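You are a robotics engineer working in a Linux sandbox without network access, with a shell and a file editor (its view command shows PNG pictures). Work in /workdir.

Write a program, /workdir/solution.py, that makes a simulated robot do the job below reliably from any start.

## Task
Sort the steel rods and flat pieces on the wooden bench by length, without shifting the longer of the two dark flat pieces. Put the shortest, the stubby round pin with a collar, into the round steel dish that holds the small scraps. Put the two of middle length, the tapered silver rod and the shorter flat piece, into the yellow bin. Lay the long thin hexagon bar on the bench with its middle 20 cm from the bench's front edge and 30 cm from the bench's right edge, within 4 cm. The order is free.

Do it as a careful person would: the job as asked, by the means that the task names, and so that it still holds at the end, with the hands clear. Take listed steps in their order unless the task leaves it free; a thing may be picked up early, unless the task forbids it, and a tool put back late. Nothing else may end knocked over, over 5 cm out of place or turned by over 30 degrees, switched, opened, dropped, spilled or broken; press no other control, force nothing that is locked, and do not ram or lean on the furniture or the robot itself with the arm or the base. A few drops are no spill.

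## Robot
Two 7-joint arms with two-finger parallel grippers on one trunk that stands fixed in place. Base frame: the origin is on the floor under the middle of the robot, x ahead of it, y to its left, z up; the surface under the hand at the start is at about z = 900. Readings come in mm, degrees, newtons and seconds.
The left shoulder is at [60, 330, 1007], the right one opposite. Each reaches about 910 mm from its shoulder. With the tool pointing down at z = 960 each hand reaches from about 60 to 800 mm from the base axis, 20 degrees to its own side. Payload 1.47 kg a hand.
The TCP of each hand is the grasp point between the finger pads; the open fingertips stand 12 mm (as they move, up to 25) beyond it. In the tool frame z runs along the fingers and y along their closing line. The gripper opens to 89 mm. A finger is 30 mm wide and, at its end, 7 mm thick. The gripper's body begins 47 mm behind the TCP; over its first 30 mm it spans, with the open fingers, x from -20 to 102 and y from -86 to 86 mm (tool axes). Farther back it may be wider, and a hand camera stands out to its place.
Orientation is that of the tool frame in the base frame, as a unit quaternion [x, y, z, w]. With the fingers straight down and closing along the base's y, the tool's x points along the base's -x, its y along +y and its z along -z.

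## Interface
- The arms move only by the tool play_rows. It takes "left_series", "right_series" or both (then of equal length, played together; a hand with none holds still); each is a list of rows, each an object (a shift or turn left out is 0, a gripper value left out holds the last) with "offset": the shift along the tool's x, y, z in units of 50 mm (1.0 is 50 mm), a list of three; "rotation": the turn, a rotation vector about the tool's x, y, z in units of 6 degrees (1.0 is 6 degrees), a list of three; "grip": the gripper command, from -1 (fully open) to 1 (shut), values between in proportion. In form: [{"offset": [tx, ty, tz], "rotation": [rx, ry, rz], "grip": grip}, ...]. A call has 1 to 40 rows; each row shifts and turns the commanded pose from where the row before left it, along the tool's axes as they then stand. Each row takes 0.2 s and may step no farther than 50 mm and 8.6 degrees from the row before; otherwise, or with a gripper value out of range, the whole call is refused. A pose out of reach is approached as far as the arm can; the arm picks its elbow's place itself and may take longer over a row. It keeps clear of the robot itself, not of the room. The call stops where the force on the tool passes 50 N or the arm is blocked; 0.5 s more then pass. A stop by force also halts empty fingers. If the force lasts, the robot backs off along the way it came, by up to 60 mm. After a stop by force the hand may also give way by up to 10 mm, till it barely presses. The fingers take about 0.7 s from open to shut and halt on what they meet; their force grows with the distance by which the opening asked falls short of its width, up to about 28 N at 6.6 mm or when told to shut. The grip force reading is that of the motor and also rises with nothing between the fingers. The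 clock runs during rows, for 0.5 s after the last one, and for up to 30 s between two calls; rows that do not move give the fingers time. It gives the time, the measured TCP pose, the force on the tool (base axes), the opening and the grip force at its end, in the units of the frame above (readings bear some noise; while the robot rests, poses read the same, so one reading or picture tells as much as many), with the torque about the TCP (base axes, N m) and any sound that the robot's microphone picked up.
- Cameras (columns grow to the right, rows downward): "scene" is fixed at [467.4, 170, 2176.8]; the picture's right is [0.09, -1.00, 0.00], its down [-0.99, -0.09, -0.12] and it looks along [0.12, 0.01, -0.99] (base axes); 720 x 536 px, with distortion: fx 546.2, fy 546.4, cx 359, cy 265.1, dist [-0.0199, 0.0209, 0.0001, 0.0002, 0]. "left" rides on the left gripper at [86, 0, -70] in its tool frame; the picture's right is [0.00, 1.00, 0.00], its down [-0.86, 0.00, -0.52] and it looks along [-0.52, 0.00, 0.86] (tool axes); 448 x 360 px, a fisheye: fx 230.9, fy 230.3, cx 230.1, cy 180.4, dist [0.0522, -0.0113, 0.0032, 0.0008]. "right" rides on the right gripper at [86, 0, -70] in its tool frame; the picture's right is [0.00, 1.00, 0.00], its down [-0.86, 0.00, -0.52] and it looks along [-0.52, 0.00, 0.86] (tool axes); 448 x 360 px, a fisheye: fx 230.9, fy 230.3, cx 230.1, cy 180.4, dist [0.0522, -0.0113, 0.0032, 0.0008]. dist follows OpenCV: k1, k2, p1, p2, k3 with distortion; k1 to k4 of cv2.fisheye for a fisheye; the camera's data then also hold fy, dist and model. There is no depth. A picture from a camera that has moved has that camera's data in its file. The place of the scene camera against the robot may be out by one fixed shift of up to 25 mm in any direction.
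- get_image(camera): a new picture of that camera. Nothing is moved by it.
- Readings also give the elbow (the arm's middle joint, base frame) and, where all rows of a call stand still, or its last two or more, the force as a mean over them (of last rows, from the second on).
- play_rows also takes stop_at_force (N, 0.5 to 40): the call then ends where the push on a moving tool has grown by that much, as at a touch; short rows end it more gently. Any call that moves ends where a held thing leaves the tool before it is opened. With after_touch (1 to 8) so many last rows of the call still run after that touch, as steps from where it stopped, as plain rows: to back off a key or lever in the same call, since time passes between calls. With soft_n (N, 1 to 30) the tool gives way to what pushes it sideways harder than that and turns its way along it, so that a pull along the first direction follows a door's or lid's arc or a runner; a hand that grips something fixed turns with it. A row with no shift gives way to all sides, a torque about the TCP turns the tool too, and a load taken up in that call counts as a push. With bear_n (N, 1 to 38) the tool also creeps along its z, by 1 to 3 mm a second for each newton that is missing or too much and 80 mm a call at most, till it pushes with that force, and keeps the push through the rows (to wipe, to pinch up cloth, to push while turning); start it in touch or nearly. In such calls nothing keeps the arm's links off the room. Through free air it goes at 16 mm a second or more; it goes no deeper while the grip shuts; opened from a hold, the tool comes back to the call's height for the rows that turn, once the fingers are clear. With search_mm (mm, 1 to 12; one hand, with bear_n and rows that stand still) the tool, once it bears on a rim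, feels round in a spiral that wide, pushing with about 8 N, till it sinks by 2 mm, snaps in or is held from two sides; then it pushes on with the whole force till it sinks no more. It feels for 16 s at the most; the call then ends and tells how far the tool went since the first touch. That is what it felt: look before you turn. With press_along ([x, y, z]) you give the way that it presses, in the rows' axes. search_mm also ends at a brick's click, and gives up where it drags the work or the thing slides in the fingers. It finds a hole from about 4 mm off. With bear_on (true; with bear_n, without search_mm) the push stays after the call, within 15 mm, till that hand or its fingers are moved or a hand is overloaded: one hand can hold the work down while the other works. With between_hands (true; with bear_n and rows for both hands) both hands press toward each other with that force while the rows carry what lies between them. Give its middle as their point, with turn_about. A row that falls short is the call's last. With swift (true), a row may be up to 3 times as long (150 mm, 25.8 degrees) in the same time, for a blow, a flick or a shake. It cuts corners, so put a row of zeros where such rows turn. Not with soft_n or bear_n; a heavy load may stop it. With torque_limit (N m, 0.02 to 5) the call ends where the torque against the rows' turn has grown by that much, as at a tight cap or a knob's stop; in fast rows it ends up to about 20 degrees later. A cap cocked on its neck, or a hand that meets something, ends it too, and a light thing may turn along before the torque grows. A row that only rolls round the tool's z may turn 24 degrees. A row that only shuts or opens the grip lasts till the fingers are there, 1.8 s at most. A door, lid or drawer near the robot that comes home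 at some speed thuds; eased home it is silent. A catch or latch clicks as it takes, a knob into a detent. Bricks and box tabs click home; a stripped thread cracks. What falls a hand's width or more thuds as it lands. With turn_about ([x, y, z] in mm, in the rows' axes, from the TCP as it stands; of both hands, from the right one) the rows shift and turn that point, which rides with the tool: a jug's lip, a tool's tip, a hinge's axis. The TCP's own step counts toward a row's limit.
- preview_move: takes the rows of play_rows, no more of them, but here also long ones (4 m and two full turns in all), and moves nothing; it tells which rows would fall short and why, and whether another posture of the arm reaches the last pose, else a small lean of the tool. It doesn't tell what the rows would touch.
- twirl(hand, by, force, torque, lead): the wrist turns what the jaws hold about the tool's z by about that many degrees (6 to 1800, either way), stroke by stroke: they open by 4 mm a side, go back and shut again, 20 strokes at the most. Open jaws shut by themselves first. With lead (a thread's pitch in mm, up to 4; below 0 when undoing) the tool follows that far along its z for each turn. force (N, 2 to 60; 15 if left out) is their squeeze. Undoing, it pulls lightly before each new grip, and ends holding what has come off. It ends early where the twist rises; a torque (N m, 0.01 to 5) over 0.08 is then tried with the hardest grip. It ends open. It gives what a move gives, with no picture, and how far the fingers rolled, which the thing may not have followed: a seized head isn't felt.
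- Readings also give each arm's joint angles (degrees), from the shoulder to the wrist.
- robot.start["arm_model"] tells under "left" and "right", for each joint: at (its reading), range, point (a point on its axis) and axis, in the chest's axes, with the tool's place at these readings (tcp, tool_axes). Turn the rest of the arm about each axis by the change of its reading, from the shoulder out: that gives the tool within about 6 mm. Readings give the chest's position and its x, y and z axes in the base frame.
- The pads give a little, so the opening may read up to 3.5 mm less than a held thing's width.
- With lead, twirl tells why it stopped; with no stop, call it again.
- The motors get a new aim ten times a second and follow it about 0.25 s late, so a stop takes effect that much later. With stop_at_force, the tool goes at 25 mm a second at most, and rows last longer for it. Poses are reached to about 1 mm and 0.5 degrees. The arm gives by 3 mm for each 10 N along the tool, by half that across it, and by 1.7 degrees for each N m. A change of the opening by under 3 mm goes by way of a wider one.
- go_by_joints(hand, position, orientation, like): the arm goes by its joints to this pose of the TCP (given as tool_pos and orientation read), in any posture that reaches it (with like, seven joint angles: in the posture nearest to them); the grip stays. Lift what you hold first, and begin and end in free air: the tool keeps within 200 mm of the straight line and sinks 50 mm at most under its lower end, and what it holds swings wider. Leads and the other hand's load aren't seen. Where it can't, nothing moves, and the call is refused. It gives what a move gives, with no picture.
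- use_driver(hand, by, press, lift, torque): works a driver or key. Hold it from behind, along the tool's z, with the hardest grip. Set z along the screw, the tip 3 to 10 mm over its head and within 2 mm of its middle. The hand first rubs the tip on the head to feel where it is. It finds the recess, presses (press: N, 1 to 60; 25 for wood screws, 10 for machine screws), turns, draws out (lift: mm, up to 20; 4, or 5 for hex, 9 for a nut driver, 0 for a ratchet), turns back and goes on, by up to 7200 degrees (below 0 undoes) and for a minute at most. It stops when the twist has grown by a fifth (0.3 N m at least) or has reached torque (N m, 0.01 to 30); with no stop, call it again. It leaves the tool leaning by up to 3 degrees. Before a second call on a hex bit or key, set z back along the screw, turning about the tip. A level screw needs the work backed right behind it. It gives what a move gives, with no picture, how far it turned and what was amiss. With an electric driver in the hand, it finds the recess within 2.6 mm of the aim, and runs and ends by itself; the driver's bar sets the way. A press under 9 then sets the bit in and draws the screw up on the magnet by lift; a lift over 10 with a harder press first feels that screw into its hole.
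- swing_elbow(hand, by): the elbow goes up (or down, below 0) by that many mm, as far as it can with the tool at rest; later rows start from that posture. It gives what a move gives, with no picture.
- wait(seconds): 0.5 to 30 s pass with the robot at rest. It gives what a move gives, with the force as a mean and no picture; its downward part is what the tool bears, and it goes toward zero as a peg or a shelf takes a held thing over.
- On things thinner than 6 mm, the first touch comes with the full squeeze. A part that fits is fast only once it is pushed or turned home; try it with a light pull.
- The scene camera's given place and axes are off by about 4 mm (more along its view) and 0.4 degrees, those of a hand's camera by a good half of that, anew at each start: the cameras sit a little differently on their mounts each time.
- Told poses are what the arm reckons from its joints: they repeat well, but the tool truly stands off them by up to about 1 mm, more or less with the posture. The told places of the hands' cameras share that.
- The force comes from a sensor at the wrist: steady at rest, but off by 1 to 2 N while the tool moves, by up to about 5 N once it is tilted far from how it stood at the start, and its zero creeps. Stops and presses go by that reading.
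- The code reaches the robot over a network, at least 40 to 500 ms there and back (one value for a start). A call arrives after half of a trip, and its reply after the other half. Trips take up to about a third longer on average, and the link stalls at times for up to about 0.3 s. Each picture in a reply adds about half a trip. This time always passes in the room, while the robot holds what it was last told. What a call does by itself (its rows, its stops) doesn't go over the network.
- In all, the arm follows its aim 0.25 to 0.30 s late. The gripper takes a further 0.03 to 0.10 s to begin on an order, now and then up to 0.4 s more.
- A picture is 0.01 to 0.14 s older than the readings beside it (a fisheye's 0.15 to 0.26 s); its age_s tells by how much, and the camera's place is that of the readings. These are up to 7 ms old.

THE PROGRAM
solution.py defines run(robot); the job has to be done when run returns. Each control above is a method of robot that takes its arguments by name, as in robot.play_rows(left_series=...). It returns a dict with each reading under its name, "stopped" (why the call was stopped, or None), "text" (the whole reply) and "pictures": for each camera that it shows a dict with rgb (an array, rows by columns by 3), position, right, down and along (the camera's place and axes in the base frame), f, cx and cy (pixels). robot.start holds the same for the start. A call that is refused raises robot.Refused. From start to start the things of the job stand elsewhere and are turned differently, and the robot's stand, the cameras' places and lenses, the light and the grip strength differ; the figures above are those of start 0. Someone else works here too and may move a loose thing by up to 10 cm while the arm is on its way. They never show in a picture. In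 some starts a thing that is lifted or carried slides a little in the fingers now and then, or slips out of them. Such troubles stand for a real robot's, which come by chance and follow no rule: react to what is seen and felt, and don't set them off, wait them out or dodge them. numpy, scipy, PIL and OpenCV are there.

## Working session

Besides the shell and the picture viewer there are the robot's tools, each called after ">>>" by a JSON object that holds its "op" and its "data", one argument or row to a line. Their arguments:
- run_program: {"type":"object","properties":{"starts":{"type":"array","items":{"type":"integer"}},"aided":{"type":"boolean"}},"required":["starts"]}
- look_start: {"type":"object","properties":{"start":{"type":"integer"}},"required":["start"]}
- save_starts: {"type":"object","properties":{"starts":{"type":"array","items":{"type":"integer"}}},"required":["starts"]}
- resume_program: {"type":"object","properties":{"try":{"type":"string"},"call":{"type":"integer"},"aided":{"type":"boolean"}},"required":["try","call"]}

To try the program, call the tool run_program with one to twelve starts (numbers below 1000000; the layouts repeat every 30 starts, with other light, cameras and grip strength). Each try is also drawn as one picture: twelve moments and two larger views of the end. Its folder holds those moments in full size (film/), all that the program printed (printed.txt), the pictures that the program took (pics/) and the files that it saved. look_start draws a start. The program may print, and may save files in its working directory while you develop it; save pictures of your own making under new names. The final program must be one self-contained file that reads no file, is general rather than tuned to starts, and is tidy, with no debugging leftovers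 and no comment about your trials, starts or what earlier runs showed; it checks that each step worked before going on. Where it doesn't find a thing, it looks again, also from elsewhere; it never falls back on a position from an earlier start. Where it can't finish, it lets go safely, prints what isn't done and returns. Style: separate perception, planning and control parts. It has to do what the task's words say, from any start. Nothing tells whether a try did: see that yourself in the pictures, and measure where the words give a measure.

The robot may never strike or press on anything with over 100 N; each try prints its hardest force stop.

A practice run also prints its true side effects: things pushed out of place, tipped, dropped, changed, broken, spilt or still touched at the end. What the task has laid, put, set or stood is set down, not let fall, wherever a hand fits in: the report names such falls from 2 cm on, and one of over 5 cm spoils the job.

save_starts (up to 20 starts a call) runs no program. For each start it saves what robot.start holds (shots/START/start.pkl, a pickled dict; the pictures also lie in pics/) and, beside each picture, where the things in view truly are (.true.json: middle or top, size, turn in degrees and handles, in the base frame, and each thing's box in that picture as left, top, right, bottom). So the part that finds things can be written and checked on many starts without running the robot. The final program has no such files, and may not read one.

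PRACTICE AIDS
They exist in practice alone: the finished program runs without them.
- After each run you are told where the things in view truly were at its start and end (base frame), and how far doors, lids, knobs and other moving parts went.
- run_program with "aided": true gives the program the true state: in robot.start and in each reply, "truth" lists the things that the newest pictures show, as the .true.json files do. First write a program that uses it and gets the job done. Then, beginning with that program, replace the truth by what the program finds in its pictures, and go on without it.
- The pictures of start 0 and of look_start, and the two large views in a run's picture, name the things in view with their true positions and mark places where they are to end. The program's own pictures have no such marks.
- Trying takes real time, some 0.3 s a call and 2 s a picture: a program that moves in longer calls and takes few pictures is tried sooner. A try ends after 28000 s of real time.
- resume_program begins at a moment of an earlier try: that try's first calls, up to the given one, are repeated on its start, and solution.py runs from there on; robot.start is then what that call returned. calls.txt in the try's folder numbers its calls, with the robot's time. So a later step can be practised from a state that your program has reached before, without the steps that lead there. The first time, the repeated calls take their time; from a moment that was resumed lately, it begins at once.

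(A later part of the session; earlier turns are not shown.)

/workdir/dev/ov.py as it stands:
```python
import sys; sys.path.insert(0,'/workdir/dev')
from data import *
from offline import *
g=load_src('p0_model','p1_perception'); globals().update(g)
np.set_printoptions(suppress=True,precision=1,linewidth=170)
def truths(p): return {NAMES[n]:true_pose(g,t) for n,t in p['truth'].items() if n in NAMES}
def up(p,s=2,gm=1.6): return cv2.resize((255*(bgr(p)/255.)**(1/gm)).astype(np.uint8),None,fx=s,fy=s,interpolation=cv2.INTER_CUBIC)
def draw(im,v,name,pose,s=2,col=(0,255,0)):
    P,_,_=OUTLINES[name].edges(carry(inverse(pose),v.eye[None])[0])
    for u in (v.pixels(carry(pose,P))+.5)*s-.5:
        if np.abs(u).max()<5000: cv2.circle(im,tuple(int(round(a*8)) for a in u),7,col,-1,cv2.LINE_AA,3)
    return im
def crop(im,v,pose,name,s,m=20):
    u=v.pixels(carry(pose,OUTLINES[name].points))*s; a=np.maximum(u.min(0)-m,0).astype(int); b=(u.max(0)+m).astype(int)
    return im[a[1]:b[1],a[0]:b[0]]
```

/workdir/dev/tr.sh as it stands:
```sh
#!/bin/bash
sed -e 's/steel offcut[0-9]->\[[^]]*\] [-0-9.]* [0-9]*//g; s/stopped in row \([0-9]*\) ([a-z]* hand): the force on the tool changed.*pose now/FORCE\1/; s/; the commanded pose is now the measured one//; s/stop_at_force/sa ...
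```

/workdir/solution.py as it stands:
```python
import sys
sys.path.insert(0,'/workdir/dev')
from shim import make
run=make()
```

```bash
cd /workdir; cat > dev/brief.sh <<'EOF'
#!/bin/bash
/workdir/dev/tr.sh $1 ${2:-190} | grep -vE "^  #[0-9]+ (t[0-9.]+ (go_by|play_) [lr] n[0-9]+  p[^q]*q\[[^]]*\] *$|picture [a-z]* *$)"
EOF
chmod +x dev/brief.sh; dev/brief.sh 013_start19 | grep -vE "^        (yellow|longer|scrap|hexagon|tapered)" | head -190
```

```text
    [0] find_bench 0.2s [ 250.5 -698.5  900. ]
    [1] survey 15.3s 8 views; MISSING []
        shorter [505. -41. 912.] 90/2 s0.78 err[ 1.8 -0.3 -0. ]
        collare [507. 205. 954.] 55/0 s0.62 err[ 2.6  2.  -0. ]
PLAN collared pin right final 2.39 tilt 50
    [2] confirm 0.2s True collare [505. 203. 955.] -125/0 s0.66 err[1.3 0.1 0.1]
  #39 t88.5 play_ r n17 {'saf': 4.0} p[497.7, 201.8, 944] w58.1 F[0, 0.1, -0.3] q[ 59  27  -1  98 -68  37  98] 
    [3] confirm 0.2s True collare [504. 203. 956.] -125/0 s0.83 err[-0.2 -0.4  1.9]
  #42 t92.9 play_ r n6  p[497.2, 201.8, 983.5] w24.0 F[-0.3, 0.4, -4.7] q[ 58  24   0  97 -63  40  92]  locating pin->[505, 203, 973] -84.0 0
    [4] in_hand 0.5s [-43.4   0.   45.8] was [-28.1  -0.   33.4] collare [504. 203. 975.] -8/0 s0.79 err[-0.6 -1.   2.8]
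    weight 4.70 lever [-6.4  2.1] expected [7.2 1.2]
  #44 t96.7 play_ r n5  p[578.4, 159.2, 1010.1] w0.0 F[0, 0.3, -0.1] q[ 47  24   1  93 -54  32  74] stopped in row 5 (right hand): the held thing left the tool locating pin->[605, 199, 920] 
  #45 t98.1 wait r n0  p[578.4, 159.1, 1010.1] w0.0 F[0.1, 0, -0.3] q[ 47  24   1  93 -54  32  74] 
Looking again: the collared pin has slipped from the fingers.
    [5] survey 14.7s 11 views; MISSING []
        shorter [505. -42. 913.] 90/3 s0.76 err[ 1.6 -0.6  0.7]
        collare [607. 200. 920.] 9/92 s0.52 err[1.7 0.5 0. ]
PLAN shorter flat piece left final 4.02 tilt 0
    [6] confirm 0.2s True shorter [502. -39. 913.] 90/3 s0.88 err[-0.7  1.7  0.7]
  #88 t220.6 play_ l n14 {'saf': 4.0} p[501.9, -52.7, 926.4] w44.0 F[-0.4, -0.4, 0] q[ 40  24   2  92  -1  64 -48] 
    [7] confirm 0.1s True shorter [502. -38. 912.] 90/3 s0.88 err[-0.9  2.5  0.1]
  #91 t227.1 play_ l n6  p[502.3, -52.3, 966.5] w30.0 F[-0.5, -0.5, -5.3] q[ 39  22   2  88  -1  70 -49]  sawn flat bar->[503, -40, 953] -90.0 4
    [8] in_hand 0.1s [-14.1   0.5  16.9] was [-13.   0.  14.] shorter [502. -38. 950.] 90/3 s0.88 err[-1.3  1.8 -2.4]
    weight 5.30 lever [-5.7 11.3] expected [-0.6 14.1]
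  #93 t230.1 play_ l n4  p[502.4, -52, 1036.8] w0.0 F[-0.5, -0.3, -0.2] q[ 39  22   2  77  -1  81 -48]  sawn flat bar->[532, -31, 913] -115.0 3
  #94 t231.7 wait l n0  p[502.2, -52.2, 1036.1] w0.0 F[-0.5, -0.5, -0.2] q[ 39  22   2  77  -1  81 -48] 
Looking again: the shorter flat piece has slipped from the fingers.
    [9] survey 18.9s 11 views; MISSING []
        shorter [533. -30. 912.] 65/0 s0.81 err[ 1.3  0.5 -0.8]
        collare [607. 200. 920.] 9/92 s0.56 err[2.1 0.6 0. ]
PLAN hexagon bar right final 0.0 tilt 0
    [10] confirm 0.3s True hexagon [ 471. -190.  910.] -0/0 s0.49 err[ 0.9 -0.3 -0.4]
  #137 t346.6 play_ r n14 {'saf': 4.0} p[470.8, -190.6, 927.1] w48.9 F[-0.2, 0.7, -0.1] q[ 20  -4  -1 128   0  56  19] 
    [11] confirm 0.2s True hexagon [ 471. -191.  910.] -0/0 s0.48 err[ 1.  -0.5 -0.1]
  #140 t352.0 play_ r n6  p[471, -190.1, 967] w21.9 F[0, 0.9, -10.6] q[ 20  -6  -1 124   0  62  19]  hexagon bar->[470, -190, 950] 180.0 0
    [12] in_hand 0.1s [ 0.   0.6 17.6] was [ 0.   0.  16.9] hexagon [ 471. -191.  949.] -0/0 s0.62 err[ 1.  -0.8  0.4]
    weight 10.50 lever [-1.   2.9] expected [-0.  -0.7]
  #142 t356.6 play_ r n6  p[473.5, -294, 970.3] w21.9 F[-0.1, 0.8, -10.3] q[ 15 -10 -10 127  -2  63 -15]  hexagon bar->[473, -294, 953] -159.0 0
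  #143 t359.7 play_ r n6  p[449.2, -397.5, 972.4] w21.9 F[0.1, 0.9, -10.4] q[ 11 -15 -20 131  -6  64 -50]  hexagon bar->[449, -398, 955] -136.0 1
    [13] in_hand 0.1s [ 0.   0.4 16.1] was [ 0.   0.6 17.6] hexagon [ 450. -399.  956.] 44/0 s0.83 err[1.1 0.5 1.5]
  #147 t366.5 play_ r n7 {'saf': 4.0} p[449.5, -398.8, 937.5] w21.9 F[0.1, 0.8, -10.4] q[ -8 -12  -2 135  -1  57 -54]  hexagon bar->[449, -399, 920] -135.0 0
  #148 t368.3 play_ r n23 {'saf': 2.5} p[449.6, -399, 935.1] w21.9 F[0, 0.9, -10.9] q[ -8 -12  -2 135  -1  57 -54] FORCE3 l hexagon bar->[449, -400, 915] -135.0 3
  #149 t369.9 wait r n0  p[449.6, -399, 935.1] w21.9 F[-0.1, 0.7, -10.5] q[ -8 -12  -2 135  -1  57 -54] 
    touch 9.5
  #155 t379.3 wait r n0  p[449.5, -398.7, 929.9] w21.9 F[0, 0.1, -3.2] q[ -8 -12  -2 136  -1  56 -54] 
  #157 t382.2 wait r n0  p[449.5, -398.7, 929.9] w21.9 F[-0.8, 0.5, -0.5] q[ -8 -12  -2 136  -1  56 -54] 
    [14] confirm 0.2s True hexagon [ 449. -397.  910.] 44/0 s0.90 err[ 1.5  1.5 -0.4]
PLAN shorter flat piece left final 9.35 tilt 7
    [15] confirm 0.4s True shorter [532. -29. 912.] 65/0 s0.86 err[ 0.2  2.2 -0.7]
  #169 t416.7 play_ l n14 {'saf': 4.0} p[526, -43.3, 934.4] w43.5 F[-0.7, -0.7, -0.1] q[ 40  28   2  84  -8  70 -70] 
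    [16] confirm 0.2s True shorter [532. -28. 912.] 65/0 s0.84 err[ 0.1  2.7 -1.3]
  #172 t422.7 play_ l n6  p[525.6, -43, 974.1] w30.0 F[-0.7, -0.6, -5.5] q[ 39  27   3  80  -8  76 -71]  sawn flat bar->[531, -30, 953] -115.0 0
    [17] in_hand 0.1s [-13.2   0.9  25.6] was [-12.9   0.   23.1] shorter [531. -28. 950.] 65/1 s0.88 err[ 0.5  2.1 -2.7]
    weight 5.40 lever [5.6 9.3] expected [ 5.9 15.1]
  #174 t426.8 play_ l n7  p[525.3, -43.3, 1093.7] w30.0 F[-0.8, -0.6, -5] q[ 40  31   3  53  -8  98 -73]  sawn flat bar->[531, -31, 1068] -115.0 2
  #175 t430.3 play_ l n12  p[568, 171.5, 1121.9] w30.0 F[-0.9, -0.5, -6] q[ 22  10  -5  80   2  87 -63]  sawn flat bar->[567, 181, 1094] -79.0 11
  #176 t433.7 play_ l n11  p[502.5, 372.9, 1114.6] w30.0 F[-0.6, -0.6, -5.6] q[ 12 -14 -19 110   4  75 -44]  sawn flat bar->[499, 376, 1083] -37.0 22
    [18] in_hand 0.1s [-12.4   0.7  28.4] was [-13.2   0.9  25.6] shorter [ 497.  376. 1085.] 144/20 s0.65 err[-2.6  0.1  1.6]
    [19] follow 1.0s True yellow  [492. 379. 962.] -37/0 s0.80 err[ 2.3  1.8 -0.5]
  #179 t438.8 play_ l n1  p[501.9, 372.1, 1117.4] w30.0 F[-0.6, -0.8, -5.9] q[ -9 -14  -1 110   9  75 -50]  sawn flat bar->[499, 375, 1086] -38.0 23
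  #180 t447.2 play_ l n36 {'saf': 4.0} p[503.6, 370.9, 946.6] w30.0 F[-1.5, -0.2, -5.5] q[ -7   1   4 118  -5  66 -39]  sawn flat bar->[493, 380, 918] -38.0 3
  #181 t450.8 play_ l n23 {'saf': 2.5} p[503.8, 371.1, 936.9] w30.0 F[-1, -0.8, -4.8] q[ -7   2   4 119  -5  65 -38] FORCE9 li sawn flat bar->[492, 380, 909] -38.0 0
  #182 t452.4 wait l n0  p[504.1, 371.1, 936.8] w30.0 F[-0.8, -0.9, -4.7] q[ -7   2   4 119  -6  65 -38] 
    touch 1.7
  #184 t455.4 wait l n0  p[504.1, 371.2, 936.8] w30.0 F[-0.7, -0.8, -0.3] q[ -7   2   4 119  -5  65 -39] 
  #185 t457.5 play_ l n1  p[503.9, 371.8, 937.4] w34.0 F[0.5, 0.4, 0.3] q[ -7   2   4 119  -5  65 -39]  offcut bin->[491, 380, 962] 54.0 0
    [20] confirm 0.2s True shorter [494. 383. 910.] 142/0 s0.88 err[0.1 1.3 1.2]
PLAN tapered rod left final 1.68 tilt 0
    [21] confirm 0.2s True tapered [333. 110. 914.] 2/0 s0.61 err[ 3.   1.6 -0.2]
  #194 t480.0 play_ l n14 {'saf': 4.0} p[290.7, 108.4, 926.7] w58.1 F[-0.8, -0.9, -0.4] q[ 44 -27   0 149   0  58  46] 
    [22] confirm 0.3s True tapered [332. 109. 913.] 2/0 s0.59 err[ 2.   1.5 -0.5]
  #197 t485.9 play_ l n6  p[290.6, 108.4, 967.4] w31.6 F[-0.5, -0.7, -5.8] q[ 44 -30   0 144   0  65  46]  drift pin->[330, 110, 954] 2.0 0
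    [23] in_hand 0.1s [39.3  0.5 17.2] was [42.   0.  13.5] tapered [330. 109. 950.] 1/0 s0.66 err[-0.1 -0.9 -3.9]
    weight 5.10 lever [ 2. -2.] expected [-2.7  0.1]
  #199 t488.6 play_ l n2  p[311.8, 109, 967.4] w31.6 F[-1.1, -0.9, -6.1] q[ 43 -26  -1 142  -1  64  44]  drift pin->[351, 110, 954] 2.0 0
  #200 t491.2 play_ l n6  p[391.7, 172.8, 1025.8] w31.6 F[-0.5, -0.6, -5.6] q[ 41 -22 -13 128  -5  73  20]  drift pin->[430, 166, 1013] -10.0 0
  #202 t495.4 play_ l n7  p[449.6, 275.9, 1088.5] w31.6 F[-1, -0.6, -5.9] q[ 22 -17 -12 114  -3  83 -12]  drift pin->[486, 261, 1075] -23.0 0
  #203 t497.9 play_ l n7  p[465.2, 398.6, 1147.6] w31.6 F[-0.6, -0.9, -5.6] q[ 17 -12 -22  99  -5  92 -42]  drift pin->[496, 376, 1134] -36.0 0
  #205 t502.4 play_ l n4  p[465.7, 398.8, 1077.3] w31.6 F[-1, -0.5, -5.9] q[ -9 -13  -1 113   0  80 -46]  drift pin->[497, 376, 1064] -36.0 0
    [24] in_hand 0.1s [38.2 -0.8 17.2] was [39.3  0.5 17.2] tapered [ 497.  377. 1060.] -36/0 s0.66 err[ 0.1  1.  -3.8]
    [25] follow 0.9s True yellow  [481. 390. 960.] 144/0 s0.90 err[-11.3  11.1  -2.2]
  #207 t505.7 play_ l n1  p[458.2, 405.8, 1075] w31.6 F[-0.6, -1, -5.8] q[ -9 -15  -1 114   0  80 -47]  drift pin->[489, 383, 1062] -36.0 0
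  #208 t511.4 play_ l n23 {'saf': 4.0} p[458.9, 406.4, 965.5] w31.6 F[-0.8, -0.8, -5.7] q[ -9 -12  -2 130   0  62 -47]  drift pin->[490, 384, 952] -36.0 0
  #209 t516.4 play_ l n30 {'saf': 2.5} p[458.5, 406.6, 941.1] w31.6 F[-0.9, -0.6, -5.9] q[ -9 -11  -2 133   0  58 -47] FORCE19 l drift pin->[490, 384, 928] -36.0 0
  #210 t518.0 wait l n0  p[458.6, 406.6, 941.3] w31.6 F[-0.9, -0.7, -5.6] q[ -9 -11  -2 133   0  58 -47] 
    touch -1.7
  #212 t520.9 wait l n0  p[458.8, 406.6, 941] w31.6 F[0.1, -0.7, -1.5] q[ -9 -10  -2 133  -1  58 -47] 
    [26] confirm 0.2s True tapered [491. 387. 924.] -36/0 s0.85 err[ 1.3  2.4 -4.2]
PLAN collared pin left RELAY 0.5 tilt 0
    [27] confirm 0.3s True collare [609. 199. 920.] 9/92 s0.57 err[ 3.7 -0.1 -0.3]
  #223 t544.1 play_ l n14 {'saf': 4.0} p[603.9, 198.8, 928.1] w51.3 F[-0.8, -0.7, -0.5] q[13 19  1 99  0 62 23] 
    [28] confirm 0.3s True collare [609. 202. 920.] 12/92 s0.52 err[ 3.9  2.2 -0.4]
  #226 t549.5 play_ l n6  p[604, 198.8, 968.4] w23.5 F[-0.9, -0.6, -5.2] q[12 17  1 95  0 68 23]  locating pin->[605, 199, 960] -81.0 92
    [29] in_hand 0.6s [-51.9   0.    7.9] was [-50.    0.    7.2] collare [606. 200. 957.] 9/94 s0.65 err[ 1.4  0.  -3.1]
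    weight 4.40 lever [ 0.  11.4] expected [2.9 0.8]
  #229 t558.4 play_ l n8  p[605.6, 201.7, 974.8] w3.2 F[-0.9, -0.7, -0.8] q[  5  17   8  95   0  68 -39]  locating pin->[583, 184, 920] -147.0 92
  #230 t560.0 wait l n0  p[605.4, 201.9, 974.4] w0.0 F[-1, -0.7, -0.5] q[  5  17   8  95   0  68 -39]  locating pin->[565, 167, 920] 46.0 92
Looking again: the collared pin has slipped from the fingers.
    [30] survey 18.6s 11 views; MISSING []
        shorter [495. 384. 905.] 143/0 s0.72 err[ 1.2  0.8 -4. ]
        collare [567. 167. 920.] -47/92 err[2.8 0.5 0. ]
PLAN collared pin left RELAY 0.03 tilt 30
    [31] confirm 0.5s True collare [567. 167. 920.] -45/92 s0.54 err[ 2.   0.1 -0.3]
  #275 t674.1 play_ l n14 {'saf': 4.0} p[571, 163, 932.3] w50.8 F[-1, -1.1, -0.5] q[ 22  41   3  64 -12 103 -21] 
    [32] confirm 0.2s True collare [567. 167. 920.] -45/92 s0.47 err[ 1.9  0.7 -0.4]
  #278 t679.5 play_ l n6  p[571.2, 162.7, 972.1] w24.0 F[-1.1, -1.3, -5.2] q[ 22  41   2  57 -12 110 -22]  locating pin->[566, 168, 960] 47.0 92
    [33] in_hand 0.6s [-47.9  -0.2  44.6] was [-45.9  -0.   39.5] collare [565. 170. 956.] -45/92 s0.89 err[-0.7  1.9 -4.3]
    weight 4.50 lever [-13.3  -2.2] expected [-5.9  6.5]
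Looking again: there is no way to set the collared pin down as planned.
Note: there is no way to set the collared pin down as planned.
  #280 t685.5 play_ l n25 {'saf': 2.5} p[570.4, 162.9, 932.5] w24.0 F[-0.5, -1.2, -4.2] q[ 22  41   3  64 -12 103 -21] FORCE16 l locating pin->[566, 168, 920] 47.0 92
  #281 t687.1 wait l n0  p[570.4, 162.9, 932.5] w24.0 F[-1.5, -0.8, -4.4] q[ 22  41   3  64 -12 103 -21] 
    [34] survey 19.3s 11 views; MISSING []
        shorter [497. 382. 905.] 142/0 s0.82 err[ 3.1 -0.9 -4. ]
        collare [569. 171. 920.] -45/92 s0.53 err[2.6 2.  0. ]
PLAN collared pin left RELAY 0.06 tilt 30
    [35] confirm 0.5s True collare [568. 169. 920.] -44/92 s0.57 err[ 1.8  0.8 -0.3]
  #327 t797.7 play_ l n14 {'saf': 4.0} p[572.6, 165, 932.4] w50.8 F[-1, -1.1, -0.4] q[ 22  42   2  63 -12 104 -20] 
    [36] confirm 0.3s True collare [566. 168. 920.] -43/92 s0.46 err[-0.2 -1.  -0.1]
  #330 t802.9 play_ l n6  p[572.7, 165.3, 972.9] w23.5 F[-0.5, -1.4, -4.9] q[ 22  42   2  56 -12 111 -22]  locating pin->[568, 171, 960] 48.0 93
    [37] in_hand 0.4s [-47.5  -0.3  45.4] was [-45.9   0.   39.5] collare [566. 172. 955.] -44/92 s0.85 err[-1.3  1.6 -4.5]
    weight 4.30 lever [0.  4.7] expected [-6.   6.6]
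Looking again: there is no way to set the collared pin down as planned.
Note: there is no way to set the collared pin down as planned.
  #332 t808.6 play_ l n25 {'saf': 2.5} p[573.8, 164.8, 932.8] w23.5 F[-0.2, -1.5, -3.6] q[ 22  42   2  62 -12 104 -20] FORCE16 l locating pin->[569, 170, 920] 48.0 92
  #333 t810.1 wait l n0  p[573.8, 164.8, 932.8] w23.5 F[-0.6, -1.4, -4] q[ 22  42   2  62 -12 104 -20] 
    [38] survey 16.5s 11 views; MISSING []
        shorter [497. 381. 905.] 143/0 s0.89 err[ 3.1 -1.8 -4. ]
        collare [570. 171. 920.] -44/92 s0.52 err[1.6 1.3 0. ]
PLAN collared pin left RELAY 0.09 tilt 30
    [39] confirm 0.2s True collare [570. 170. 919.] -44/92 s0.56 err[ 1.   0.4 -0.6]
  #381 t918.9 play_ l n14 {'saf': 4.0} p[573.6, 167, 932.2] w50.8 F[-0.7, -1.4, -0.3] q[ 22  42   1  63 -12 104 -21] 
    [40] confirm 0.3s True collare [569. 171. 919.] -45/92 s0.49 err[ 0.4  1.  -0.9]
  #384 t924.3 play_ l n6  p[574, 166.9, 973.1] w0.0 F[-0.6, -1, -0.5] q[ 22  42   1  56 -12 110 -22] stopped in row 6 (left hand): the held thing left the tool
  #385 t925.9 wait l n0  p[573.9, 166.9, 972.9] w0.0 F[-0.7, -1, -0.4] q[ 22  42   1  56 -12 110 -22] 
Looking again: the collared pin has slipped from the fingers.
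    [41] survey 18.5s 11 views; MISSING []
        shorter [496. 384. 905.] 143/0 s0.83 err[ 1.7  1.2 -4. ]
        collare [571. 172. 920.] -44/92 s0.52 err[2.9 1.3 0. ]
PLAN collared pin left RELAY 0.09 tilt 30
    [42] confirm 0.3s True collare [570. 172. 920.] -43/92 s0.55 err[ 2.5  1.2 -0.3]
  #427 t1024.8 play_ l n14 {'saf': 4.0} p[573.7, 169, 932.1] w50.8 F[-0.6, -1.3, -0.5] q[ 22  41   0  63 -11 104 -20] 
    [43] confirm 0.4s True collare [567. 170. 919.] -43/92 s0.46 err[-0.4 -0.9 -0.6]
  #430 t1030.3 play_ l n6  p[573.6, 169.3, 972.5] w23.5 F[-0.7, -1.3, -5.1] q[ 22  42   0  56 -11 110 -22]  locating pin->[570, 173, 960] 49.0 92
    [44] in_hand 0.7s [-46.4  -0.1  41.9] was [-45.9   0.   39.5] collare [569. 174. 957.] -43/93 s0.82 err[-0.7  1.5 -3.4]
    weight 4.80 lever [ 0. -0.] expected [-4.2  4.5]
Looking again: there is no way to set the collared pin down as planned.
Note: there is no way to set the collared pin down as planned.
  #432 t1036.4 play_ l n25 {'saf': 2.5} p[574.3, 168.8, 932.9] w23.5 F[0, -1.5, -3.3] q[ 22  42   1  63 -11 104 -20] FORCE16 l locating pin->[570, 173, 920] 49.0 92
  #433 t1038.1 wait l n0  p[574.3, 168.9, 932.9] w23.5 F[-0.3, -1.5, -3.7] q[ 22  42   1  63 -11 104 -20] 
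    [45] survey 19.0s 11 views; MISSING []
        shorter [497. 382. 905.] 142/0 s0.81 err[ 3.1 -1.  -4. ]
        collare [573. 173. 920.] -44/92 s0.54 err[3.  0.8 0. ]
PLAN collared pin left RELAY 0.13 tilt 30
    [46] confirm 0.3s True collare [571. 172. 919.] -44/92 s0.54 err[ 1.5 -0.3 -0.5]
  #478 t1148.5 play_ l n14 {'saf': 4.0} p[573.9, 169.2, 932.9] w50.8 F[-0.4, -1.3, -0.4] q[ 22  42   1  62 -11 104 -21] 
    [47] confirm 0.3s True collare [572. 172. 919.] -44/92 s0.52 err[ 2.1 -0.2 -0.8]
  #481 t1153.7 play_ l n6  p[575, 168.7, 973.7] w23.5 F[-0.5, -1.3, -4.6] q[ 22  42   1  55 -11 111 -22]  locating pin->[571, 173, 957] 57.0 101
    [48] in_hand 0.6s [-47.6  -0.3  37.1] was [-45.9   0.   39.4] collare [571. 174. 954.] -43/102 s0.76 err[ 0.1  1.1 -2.8]
    weight 4.30 lever [-7.   9.3] expected [-3.8  4.7]
Looking again: the collared pin does not sit well in the fingers.
Note: there is no way to set the collared pin down as planned.
  #483 t1158.7 play_ l n25 {'saf': 2.5} p[575.1, 168.9, 943.8] w24.0 F[-0.5, -1.5, -0.4] q[ 22  42   1  60 -11 106 -21] FORCE12 l locating pin->[570, 175, 920] 49.0 92
  #484 t1160.2 wait l n0  p[574.9, 168.9, 943.7] w23.5 F[-0.5, -1.7, -0.3] q[ 22  42   1  60 -11 106 -21] 
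    [49] survey 19.9s 11 views; MISSING []
        shorter [497. 381. 905.] 143/0 s0.84 err[ 2.9 -1.6 -4. ]
        collare [571. 175. 921.] -42/99 s0.46 err[1.1 0.5 0.7]
PLAN collared pin left RELAY 0.11 tilt 30
    [50] confirm 0.3s True collare [569. 177. 921.] -45/99 s0.46 err[-0.4  2.2  0.9]
  #531 t1274.0 play_ l n15 {'saf': 4.0} p[573.2, 172.5, 934.6] w50.8 F[-0.7, -1.6, -0.4] q[ 22  41   1  64 -12 104 -22] 
    [51] confirm 0.3s True collare [570. 177. 921.] -45/99 s0.60 err[0.2 2.  0.5]
  #534 t1279.2 play_ l n6  p[574, 172.1, 974.5] w23.5 F[-0.6, -1.2, -4.9] q[ 22  41   1  56 -12 110 -23]  locating pin->[571, 175, 959] 48.0 92
    [52] in_hand 0.6s [-48.4  -0.2  34.5] was [-48.6   0.   33.5] collare [571. 176. 960.] -44/99 s0.69 err[0.  1.8 0.3]
    weight 4.30 lever [-4.7  2.3] expected [-2.9  4. ]
Looking again: there is no way to set the collared pin down as planned.
Note: there is no way to set the collared pin down as planned.
  #536 t1285.0 play_ l n25 {'saf': 2.5} p[573.9, 172.5, 935] w23.5 F[-0.6, -1.6, -3.5] q[ 22  41   1  64 -12 104 -22] FORCE15 l locating pin->[571, 176, 920] 48.0 92
  #537 t1286.5 wait l n0  p[573.9, 172.6, 935] w23.5 F[-0.7, -1.5, -4] q[ 22  41   1  64 -12 104 -22] 
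    [53] survey 19.8s 11 views; MISSING []
        shorter [496. 384. 905.] 143/0 s0.81 err[ 1.6  0.5 -4. ]
        collare [574. 177. 917.] -45/97 s0.49 err[ 2.   1.1 -2.6]
    [54] survey 17.8s 11 views; MISSING []
        shorter [494. 384. 905.] 143/0 s0.86 err[ 0.5  0.7 -4. ]
        collare [574. 177. 917.] -44/95 s0.49 err[ 2.1  1.5 -3.3]
    [55] survey 18.1s 11 views; MISSING []
        shorter [497. 383. 905.] 142/0 s0.79 err[ 2.8 -0.2 -4. ]
        collare [574. 178. 920.] -44/92 s0.50 err[2.7 2.2 0. ]
    [56] survey 14.0s 11 views; MISSING []
        shorter [495. 384. 905.] 143/0 s0.82 err[ 0.6  0.8 -4. ]
        collare [574. 177. 920.] -45/92 s0.51 err[2.3 1.4 0. ]
```

```bash
cd /workdir; stat -c '%y %n' runs/013_start*/trace.txt runs/013_start*/solution.py | sort | cut -c12-19,36-; dev/brief.sh 013_start17 | sed -n '/PLAN coll/,/PLAN short/p' | cut -c1-180; dev/brief.sh 013_start26 | grep -E "survey|shorter|tapered" | cut -c1-150
```

```text
13:55:29 runs/013_start17/solution.py
13:55:30 runs/013_start25/solution.py
13:55:30 runs/013_start26/solution.py
13:55:30 runs/013_start19/solution.py
13:56:12 runs/013_start24/solution.py
13:56:13 runs/013_start21/solution.py
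13:56:15 runs/013_start20/solution.py
13:56:17 runs/013_start22/solution.py
13:57:01 runs/013_start27/solution.py
13:57:01 runs/013_start23/solution.py
13:57:03 runs/013_start18/solution.py
13:57:16 runs/013_start16/solution.py
14:00:34 runs/013_start20/trace.txt
14:05:37 runs/013_start25/trace.txt
14:16:06 runs/013_start27/trace.txt
14:24:23 runs/013_start22/trace.txt
14:24:51 runs/013_start18/trace.txt
14:28:13 runs/013_start21/trace.txt
14:29:14 runs/013_start17/trace.txt
14:30:54 runs/013_start16/trace.txt
14:31:29 runs/013_start24/trace.txt
14:32:08 runs/013_start23/trace.txt
14:38:04 runs/013_start26/trace.txt
14:57:15 runs/013_start19/trace.txt
PLAN collared pin left final 1.55 tilt 40
    [2] confirm 0.2s True collare [607. 247. 955.] -81/0 s0.68 err[ 0.2 -0.8  0. ]
  #36 t74.9 play_ l n17 {'saf': 4.0} p[595.7, 244.2, 954.7] w58.0 F[-0.4, -0.2, 0.4] q[ 11  -1  -1 133 -56  20  76] 
    [3] confirm 0.2s True collare [606. 247. 956.] -81/0 s0.71 err[-0.9 -1.   1.4]
  #39 t78.6 play_ l n6  p[595.5, 244.3, 994.2] w24.0 F[-0.1, -0.1, -4.4] q[ 12  -5   0 131 -47  25  66]  locating pin->[607, 248, 994] -86.0 0
    [4] in_hand 0.6s [-18.8   0.1  51.5] was [-25.8  -0.   50.2] collare [609. 248. 997.] -159/5 s0.78 err[ 2.1 -0.1  2.5]
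    weight 4.60 lever [15.2  4.3] expected [13.6  3.6]
  #41 t81.4 play_ l n4  p[608.1, 243.6, 999.2] w24.0 F[-0.1, -0.3, -3.5] q[ 14  -4  -5 129 -25  22  34]  locating pin->[620, 245, 999] -98.0 5
  #42 t82.9 play_ l n4  p[623.9, 249.1, 1009.3] w24.0 F[-0.3, -0.6, -4.3] q[ 17  -2  -8 128  -2  19   2]  locating pin->[636, 248, 1009] -110.0 5
    [5] in_hand 0.4s [-17.7  -0.1  52. ] was [-18.8   0.1  51.5] collare [ 639.  247. 1011.] 136/1 s0.66 err[ 3.  -0.6  2.7]
    [6] follow 0.1s True scrap d [750. 231. 921.] -0/0 s0.67 err[-0.1  0.5  0. ]
  #45 t90.2 play_ l n25 {'saf': 4.0} p[735.5, 232.6, 983.7] w24.0 F[-0.3, -0.2, -4.2] q[ 14  20  -7 103   5  22  -4]  locating pin->[747, 231, 983] -111.0 5
  #46 t92.7 play_ l n27 {'saf': 2.5} p[735.6, 233, 975.8] w24.0 F[-0.1, -0.3, -2.9] q[ 14  21  -7 104   5  21  -4] FORCE9 li locating pin->[747, 231, 975] -111.0 6
  #47 t93.9 wait l n0  p[735.6, 233, 975.8] w24.0 F[-0.2, -0.3, -3.2] q[ 14  21  -7 104   5  21  -4] 
    touch 9.0
  #48 t95.6 play_ l n5  p[735.6, 234.5, 986.1] w24.0 F[0.1, -0.3, -4.2] q[ 12  22  -5  97   4  32 -13]  locating pin->[747, 231, 984] -119.0 13
  #49 t98.3 play_ l n26 {'saf': 2.5} p[735.5, 234.4, 976.1] w23.5 F[-0.1, -0.8, -2.7] q[ 12  22  -5  98   4  31 -13] FORCE10 l locating pin->[747, 231, 974] -119.0 13
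  #50 t99.5 wait l n0  p[735.6, 234.3, 976.1] w23.5 F[-0.1, 0, -2.9] q[ 12  22  -5  98   4  31 -13] 
    touch 5.2
  #52 t103.0 play_ l n6 {'saf': 4.0} p[741.7, 225.2, 977.9] w23.5 F[-0.2, -0.2, -4.6] q[ 13  24  -5  96   3  32 -12]  locating pin->[753, 222, 976] -119.0 13
  #53 t104.3 play_ l n3  p[734.8, 234.8, 994.2] w23.5 F[0.3, -0.4, -4.6] q[ 12  21  -5  96   3  33 -13]  locating pin->[746, 231, 992] -119.0 13
  #54 t106.6 play_ l n8  p[734.4, 230.4, 985.1] w23.5 F[-0.2, 0, -4.5] q[ 16  19  -8 108   7  12   5]  locating pin->[747, 230, 986] -103.0 6
  #55 t109.3 play_ l n26 {'saf': 2.5} p[734.9, 230.4, 974.5] w23.5 F[-0.4, 0, -2.2] q[ 16  20  -8 109   7  11   5] FORCE10 l locating pin->[747, 231, 975] -103.0 6
  #56 t110.5 wait l n0  p[734.9, 230.5, 974.5] w23.5 F[-0.5, 0, -2.3] q[ 16  20  -8 109   7  11   5] 
    touch 6.6
  #58 t113.3 play_ l n6 {'saf': 4.0} p[727.4, 238.9, 975] w23.5 F[0.2, -0.7, -4.3] q[ 15  18  -7 111   8  10   3]  locating pin->[739, 239, 975] -103.0 6 
  #59 t141.4 play_ l n3  p[734, 231.1, 991.3] w23.5 F[-0.5, 0.4, -4.5] q[ 16  18  -8 108   6  13   5]  locating pin->[746, 231, 992] -103.0 6
  #60 t143.8 play_ l n8  p[733.8, 230.3, 986.5] w23.5 F[-0.6, -0.6, -4.9] q[16 22 -8 97  5 33  6]  locating pin->[746, 230, 984] -102.0 13
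  #61 t147.0 play_ l n26 {'saf': 2.5} p[734.8, 230.3, 974.6] w23.5 F[-0.4, -0.5, -2.4] q[16 23 -8 98  5 31  6] FORCE11 l locating pin->[747, 231, 973] -102.0 13
  #62 t148.4 wait l n0  p[734.4, 230, 974.6] w23.5 F[0.6, -0.1, -2.8] q[16 23 -8 98  5 31  6] 
    touch 3.7
  #64 t152.9 play_ l n6 {'saf': 4.0} p[742.8, 236.8, 975.9] w23.5 F[-0.4, -0.4, -4.5] q[14 24 -8 95  6 32  5]  locating pin->[755, 237, 974] -102.0 13
  #65 t154.4 play_ l n3  p[734.7, 230.6, 991.2] w23.5 F[-0.4, 0.2, -4.8] q[16 22 -8 96  5 34  7]  locating pin->[747, 231, 989] -102.0 13
  #66 t156.9 play_ l n8  p[734.1, 234.3, 984.1] w23.5 F[-0.4, 0, -4.6] q[ 11  19  -3 109   4  12 -13]  locating pin->[746, 231, 985] -118.0 6
  #67 t160.2 play_ l n26 {'saf': 2.5} p[735, 233.7, 970.5] w23.5 F[-0.4, -0.1, -2.7] q[ 11  20  -2 109   4  10 -14] FORCE12 l locating pin->[747, 230, 971] -118.0 6
  #68 t162.9 wait l n0  p[735.1, 233.7, 970.5] w23.5 F[-0.9, -0.2, -3.2] q[ 11  20  -2 109   4  10 -14] 
    touch 2.7
  #70 t166.0 play_ l n6 {'saf': 4.0} p[725.5, 227.5, 971.7] w23.5 F[-0.2, -0.5, -4.2] q[ 12  18  -4 111   3  10 -12]  locating pin->[737, 224, 972] -118.0 6
  #71 t167.7 play_ l n3  p[734.4, 234, 987.6] w23.5 F[-0.3, -0.1, -4.7] q[ 11  18  -3 108   4  13 -13]  locating pin->[746, 231, 988] -118.0 6
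  #72 t169.4 play_ l n4  p[733.8, 232.7, 982.2] w23.5 F[-0.6, -0.3, -4.3] q[ 14  20  -6 104   4  22  -3]  locating pin->[746, 231, 982] -111.0 6
  #73 t173.8 play_ l n26 {'saf': 2.5} p[735, 232.7, 971.6] w23.5 F[-0.4, -0.3, -2.8] q[ 13  21  -6 104   4  20  -4] FORCE11 l locating pin->[747, 231, 971] -111.0 6
  #74 t175.1 wait l n0  p[734.5, 232.4, 971.6] w23.5 F[-0.2, 0.2, -3.2] q[ 14  21  -6 104   4  20  -3] 
    touch 4.8
  #75 t177.2 play_ l n6  p[734.3, 234.6, 986.9] w23.5 F[-0.4, 0, -4.9] q[ 12  22  -4  97   2  32 -12]  locating pin->[746, 231, 985] -119.0 13
  #76 t180.2 play_ l n26 {'saf': 2.5} p[735, 234.2, 974.6] w23.5 F[-0.5, -0.5, -4.5] q[ 12  22  -4  98   3  31 -12] FORCE11 l locating pin->[746, 231, 973] -119.0 13
  #77 t182.7 wait l n0  p[735.2, 234.2, 975] w23.5 F[-0.3, -0.1, -4.6] q[ 12  22  -4  98   3  31 -12] 
    touch 4.1
  #79 t185.9 play_ l n6 {'saf': 4.0} p[740.8, 225.8, 976] w23.5 F[-0.4, 0.1, -4.5] q[ 12  24  -4  96   2  32 -11]  locating pin->[752, 223, 974] -119.0 13
  #80 t187.4 play_ l n3  p[734.4, 234.6, 991.9] w23.5 F[-0.3, -0.5, -4.5] q[ 12  21  -4  96   2  33 -12]  locating pin->[746, 232, 990] -119.0 13
  #81 t189.9 play_ l n8  p[734.4, 231.6, 984.3] w23.5 F[-0.6, 0.1, -4.6] q[ 15  19  -7 109   6  12   5]  locating pin->[746, 232, 985] -103.0 6
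  #82 t193.6 play_ l n26 {'saf': 2.5} p[735, 231.7, 974.3] w23.5 F[-0.6, 0.1, -2.9] q[ 14  20  -6 109   7  10   4] FORCE10 l locating pin->[747, 232, 975] -103.0 6
  #83 t194.9 wait l n0  p[733.7, 232, 974.2] w23.5 F[-0.7, -0.1, -3.6] q[ 15  20  -6 110   7  10   4] 
    touch 6.3
  #85 t198.0 play_ l n6 {'saf': 4.0} p[727.6, 239.7, 975.1] w23.5 F[-0.5, 0, -4.6] q[ 13  18  -6 111   8  10   3]  locating pin->[740, 240, 976] -103.0 6
  #86 t199.5 play_ l n3  p[734.5, 232.6, 990.6] w23.5 F[-0.5, 0.7, -4.6] q[ 15  18  -7 108   6  13   5]  locating pin->[746, 233, 991] -103.0 6
  #87 t202.1 play_ l n8  p[733.6, 230.6, 986.1] w23.5 F[-0.6, -0.2, -4.5] q[15 22 -8 97  4 33  8]  locating pin->[745, 231, 984] -101.0 14
  #88 t206.4 play_ l n26 {'saf': 2.5} p[734.4, 229.9, 974.8] w23.5 F[-0.1, 0, -2.6] q[15 23 -8 97  4 31  8] FORCE11 l locating pin->[746, 230, 973] -101.0 13
  #89 t207.7 wait l n0  p[734.4, 229.9, 974.8] w23.5 F[-0.4, 0.1, -2.5] q[15 23 -8 97  4 31  8] 
    touch 3.9
  #91 t210.8 play_ l n6 {'saf': 4.0} p[742.4, 237.1, 975.3] w23.5 F[-0.4, -0.2, -4.3] q[14 24 -7 95  5 32  6]  locating pin->[754, 237, 973] -101.0 13
  #92 t212.3 play_ l n3  p[733.7, 229.7, 991.5] w23.5 F[-0.7, -0.1, -4.7] q[15 22 -8 96  4 34  8]  locating pin->[745, 230, 989] -101.0 13
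  #93 t214.9 play_ l n8  p[734.1, 234.3, 983.5] w23.5 F[-0.7, 0, -4.2] q[ 10  19  -2 109   4  12 -13]  locating pin->[746, 231, 984] -118.0 6
  #94 t219.2 play_ l n26 {'saf': 2.5} p[734.5, 233.7, 970.6] w23.5 F[-0.5, 0.1, -2.8] q[ 10  20  -2 109   4  10 -13] FORCE12 l locating pin->[746, 230, 971] -118.0 6
  #95 t220.5 wait l n0  p[734.5, 233.7, 970.6] w23.5 F[-0.3, 0, -2.9] q[ 10  20  -2 109   4  10 -13] 
    touch 2.8
  #97 t224.4 play_ l n6 {'saf': 4.0} p[725.2, 227.5, 971.2] w23.5 F[1.1, 0.1, -4] q[ 11  18  -2 112   3  10 -12]  locating pin->[737, 224, 972] -118.0 6
  #98 t226.0 play_ l n3  p[733.4, 234.4, 986.4] w23.5 F[-0.3, 0.6, -4.1] q[ 10  18  -2 109   3  12 -13]  locating pin->[745, 231, 987] -118.0 6
  #99 t227.8 play_ l n4  p[733.8, 232.3, 982.4] w23.5 F[-0.5, 0.1, -4] q[ 13  20  -5 104   3  22  -2]  locating pin->[746, 231, 982] -110.0 6
  #100 t231.7 play_ l n26 {'saf': 2.5} p[733.6, 233.1, 971.6] w23.5 F[-0.1, 0.1, -2.5] q[ 13  20  -5 105   3  20  -3] FORCE11 l locating pin->[746, 231, 971] -110.0 6
  #101 t233.1 wait l n0  p[733.7, 233.1, 971.7] w23.5 F[-0.8, 0.4, -2.9] q[ 13  21  -5 104   3  20  -3] 
    touch 4.9
  #102 t234.3 play_ l n1  p[734.1, 233, 971.8] w27.2 F[-0.4, 0.2, 0.1] q[ 13  21  -5 104   3  20  -3]  locating pin->[740, 233, 969] -110.0 0
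    [7] confirm 0.2s False collare [749. 231. 973.] -106/0 s0.37 err[ 8.8 -1.8  5. ]
Looking again: the collared pin is not seen as it was set down.
    [8] survey 18.1s 11 views; MISSING []
        yellow  [458. 406. 964.] -68/0 s0.64 err[0.1 3.2 1.1]
        longer  [470.  90. 904.] 0/0 s0.77 err[ 0.2  0.1 -0. ]
        scrap d [751. 230. 921.] -0/0 s0.65 err[0.5 0.1 0. ]
        hexagon [471. -90. 910.] -0/0 s0.59 err[ 0.6  0.2 -0.5]
        shorter [503.  59. 913.] 90/5 s0.82 err[0.3 0.1 0.8]
        tapered [401. 120. 914.] -90/0 s0.76 err[0.6 0.3 0. ]
        collare [739. 233. 973.] -106/0 s0.59 err[-0.5  0.2  5. ]
PLAN shorter flat piece left final 4.17 tilt 0
    [1] survey 15.5s 12 views; MISSING []
        shorter [552.  60. 910.] 90/4 s0.83 err[-0.5  1.1 -2.3]
        tapered [627. 273. 914.] 92/0 s0.75 err[-1.1  1.7  0. ]
PLAN shorter flat piece left final 4.13 tilt 0
    [8] confirm 0.2s True shorter [551.  61. 910.] 90/4 s0.90 err[-2.   2.  -2.1]
    [9] confirm 0.2s True shorter [551.  61. 911.] 90/4 s0.83 err[-2.4  2.2 -1.3]
    [10] in_hand 0.1s [-13.1   1.7  16.3] was [-13.    0.   16.2] shorter [549.  61. 949.] 90/3 s0.86 err[-2.   2.3 -2.5]
    [11] in_hand 0.1s [-10.7   0.   18.2] was [-13.1   1.7  16.3] shorter [ 385.  503. 1085.] -96/22 s0.88 err[-0.2  2.6 -4. ]
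    [13] confirm 0.2s True shorter [386. 495. 911.] -96/0 s0.92 err[-0.9  2.   1.7]
PLAN tapered rod left final 1.65 tilt 0
    [14] confirm 0.1s True tapered [629. 274. 914.] 91/0 s0.88 err[ 0.7  3.  -0.1]
    [15] confirm 0.2s True tapered [629. 275. 913.] 91/0 s0.54 err[ 0.9  4.  -0.5]
    [16] in_hand 0.1s [35.2  0.5 19.4] was [42.  -0.  13.5] tapered [629. 267. 948.] 90/1 s0.72 err[ 0.5 -3.6 -6.2]
Looking again: the tapered rod does not sit well in the fingers.
    [17] in_hand 0.1s [39.3  0.6 19.9] was [35.2  0.5 19.4] tapered [629. 271. 958.] 91/1 s0.77 err[ 0.4  0.2 -6.8]
    [18] confirm 0.2s True tapered [628. 274. 914.] 91/0 s0.83 err[ 0.2  2.1 -0.1]
    [19] survey 18.9s 11 views; MISSING []
        shorter [474. 472. 905.] 84/0 s0.63 err[ 87.3 -20.8  -4. ]
        tapered [627. 273. 914.] 92/0 s0.80 err[-0.5  0.8  0. ]
PLAN tapered rod left final 1.65 tilt 0
    [25] confirm 0.2s True tapered [628. 275. 914.] 91/0 s0.86 err[ 0.1  2.5 -0.1]
    [26] confirm 0.3s True tapered [628. 276. 914.] 91/0 s0.65 err[ 0.3  4.  -0.4]
    [27] in_hand 0.2s [35.5  0.4 19.4] was [42.   0.  13.5] tapered [628. 268. 949.] 91/1 s0.73 err[-0.  -3.9 -5.5]
Looking again: the tapered rod does not sit well in the fingers.
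    [28] in_hand 0.2s [39.6  0.1 19.6] was [35.5  0.4 19.4] tapered [629. 272. 959.] 91/1 s0.77 err[ 0.5  0.3 -5.7]
    [29] confirm 0.2s True tapered [628. 275. 914.] 91/0 s0.87 err[-0.3  3.  -0.1]
    [30] survey 18.7s 11 views; MISSING []
        shorter [475. 472. 905.] 84/0 s0.61 err[ 87.9 -21.1  -4. ]
        tapered [627. 273. 914.] 91/0 s0.80 err[-0.6  1.4  0. ]
PLAN tapered rod left final 1.65 tilt 0
    [31] confirm 0.2s True tapered [628. 275. 914.] 91/0 s0.87 err[-0.1  3.  -0.1]
    [32] confirm 0.2s True tapered [628. 277. 914.] 90/0 s0.64 err[ 0.3  5.  -0.3]
    [33] in_hand 0.2s [40.   0.1 22.2] was [42.   0.  13.5] tapered [628. 273. 945.] 91/8 s0.74 err[-0.2  1.4 -8.7]
    [34] in_hand 0.1s [36.5  1.3 18.6] was [40.   0.1 22.2] tapered [ 385.  495. 1063.] -95/7 s0.79 err[-1.3  3.3 -5.9]
    [36] in_hand 0.2s [35.8  1.5 19.6] was [36.5  1.3 18.6] tapered [ 384.  492. 1058.] -96/0 s0.81 err[-1.7  4.1 -6.5]
    [38] confirm 0.3s True tapered [383. 486. 922.] -96/0 s0.79 err[-0.9  4.1 -5.9]
    [39] survey 14.8s 8 views; MISSING []
        shorter [473. 474. 905.] 84/0 s0.69 err[ 86.4 -19.2  -4. ]
        tapered [381. 484. 922.] -97/0 s0.72 err[-3.   2.  -5.9]
    [40] survey 16.1s 8 views; MISSING []
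        shorter [476. 479. 905.] 84/0 s0.64 err[ 88.6 -14.4  -4. ]
        tapered [381. 484. 923.] -98/0 s0.63 err[-3.1  1.8 -5.5]
    [41] survey 13.8s 8 views; MISSING []
        shorter [475. 484. 905.] 84/0 s0.68 err[87.7 -8.8 -4. ]
        tapered [381. 484. 922.] -98/0 s0.72 err[-2.9  2.4 -5.5]
    [42] survey 13.2s 8 views; MISSING []
        shorter [475. 486. 905.] 84/0 s0.65 err[87.6 -7.2 -4. ]
        tapered [381. 484. 923.] -98/1 s0.72 err[-2.8  1.7 -5.4]
Not done: the shorter flat piece was not seen at its goal.
Done: the tapered rod is at its goal.
```

```bash
cd /workdir; python dev/seefit.py 013_start24 16 ROD
```

```text
in_hand [('drift pin', [473.0, 380.0, 954.0], 46.0, 0)]
[478.  386.2 944.3] 46 up -0.14 sup 0.76 len 635 True
[473.7 381.7 943.1] 46 up -0.13 sup 0.76 len 634 True
[460.6 368.3 948.5] 46 up -0.14 sup 0.68 len 709 True
[468.5 376.4 948.2] 46 up -0.01 sup 0.71 len 642 True
[467.7 375.5 946.6] 46 up -0.14 sup 0.70 len 658 True
[471.8 379.8 949.8] 46 up -0.02 sup 0.69 len 641 True
[455.4 362.9 950.8] 46 up -0.14 sup 0.65 len 737 True
[455.4 363.  950.8] 46 up -0.01 sup 0.65 len 719 True
[488.2 397.9 959.1] 46 up 0.12 sup 0.47 len 609 True
```

View /workdir/v/fit.png

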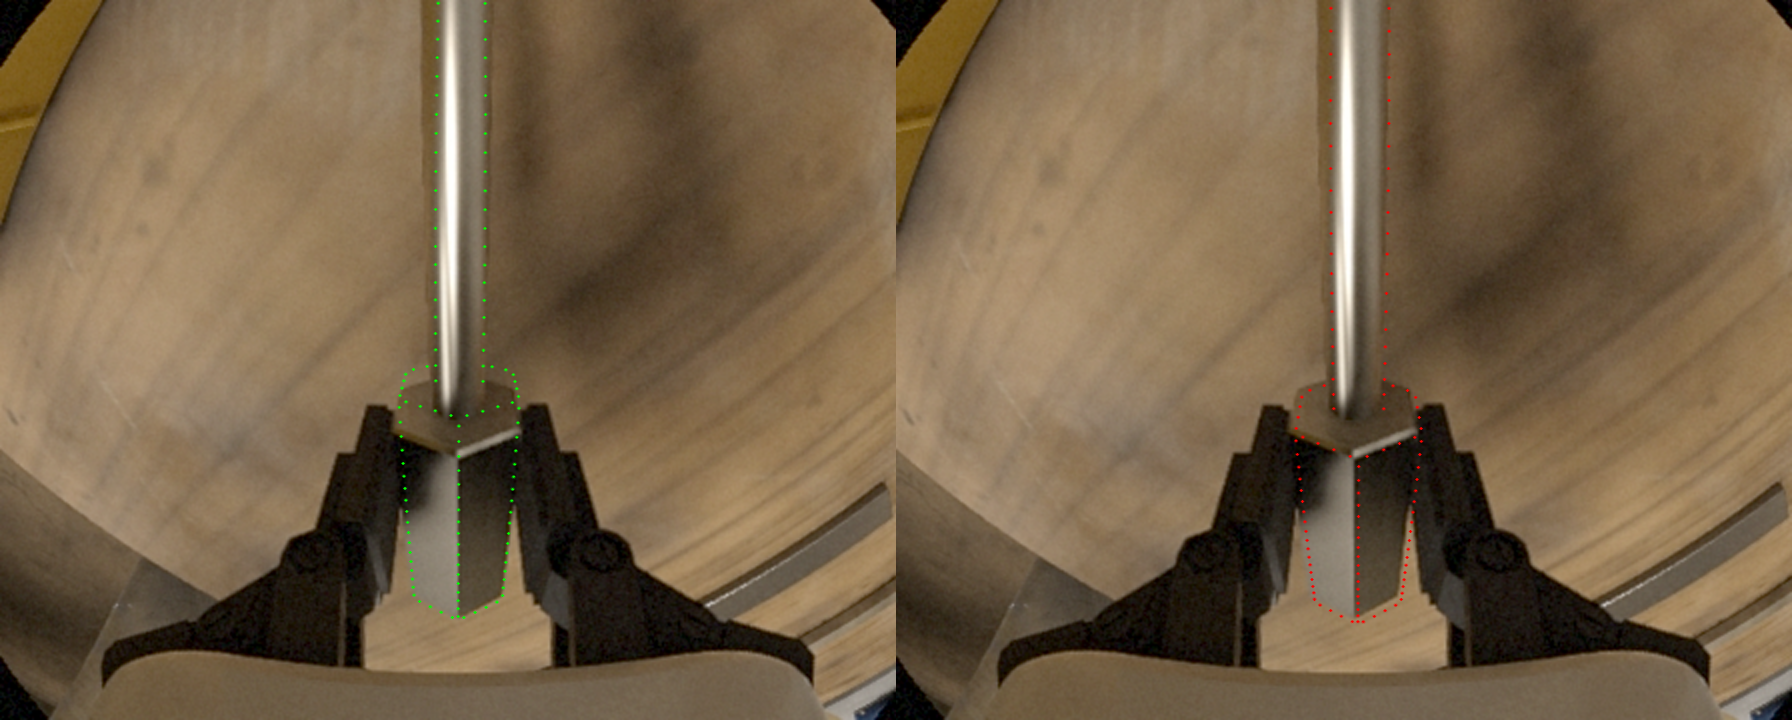

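```bash
cd /workdir; python dev/seefit.py 013_start26 19 SHORT_FLAT; cp v/fit.png v/fit2.png; python dev/seefit.py 013_start26 39 SHORT_FLAT
```

```text
survey [('sawn flat bar', [387.0, 493.0, 909.0], 84.0, 0)]
[474.3 472.2 900.8] 84 up -0.02 sup 0.63 len 1435 True
[385.3 496.1 910.4] -96 up 0.00 sup 0.89 len 428 True
[ 288.1 -236.   902.4] 90 up -0.01 sup 0.64 len 520 False
[ 583.3 -613.8  904.5] -0 up -0.00 sup 0.44 len 519 False
[ 650.  -614.   904.2] 0 up 0.00 sup 0.43 len 574 False
[ 709.9 -613.6  904.3] 0 up 0.01 sup 0.42 len 562 False
[ 735.2 -613.3  904.5] 0 up 0.00 sup 0.43 len 524 False
[ 825.6 -612.   904.9] 1 up 0.01 sup 0.41 len 387 False
[385.3 496.1 910.4] -96 up 0.00 sup 0.89 len 428 True
survey [('sawn flat bar', [387.0, 493.0, 909.0], 84.0, 0)]
[473.5 475.2 904.1] 84 up -0.01 sup 0.69 len 524 True
[473.4 473.8 904.8] 84 up -0.00 sup 0.68 len 530 True
[ 287.5 -258.1  906.6] 90 up -0.00 sup 0.63 len 561 False
[477.8 472.5 944. ] 82 up 0.34 sup 0.56 len 584 True
[477.7 475.3 941.5] 86 up -0.35 sup 0.58 len 478 True
[ 608.6 -615.3  903.8] 0 up 0.01 sup 0.55 len 537 False
[ 745.  -614.4  904.3] 0 up 0.00 sup 0.47 len 521 False
[412.6 822.4 904.9] 106 up -0.01 sup 0.32 len 197 True
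[473.4 473.8 904.8] 84 up -0.00 sup 0.68 len 530 True
```

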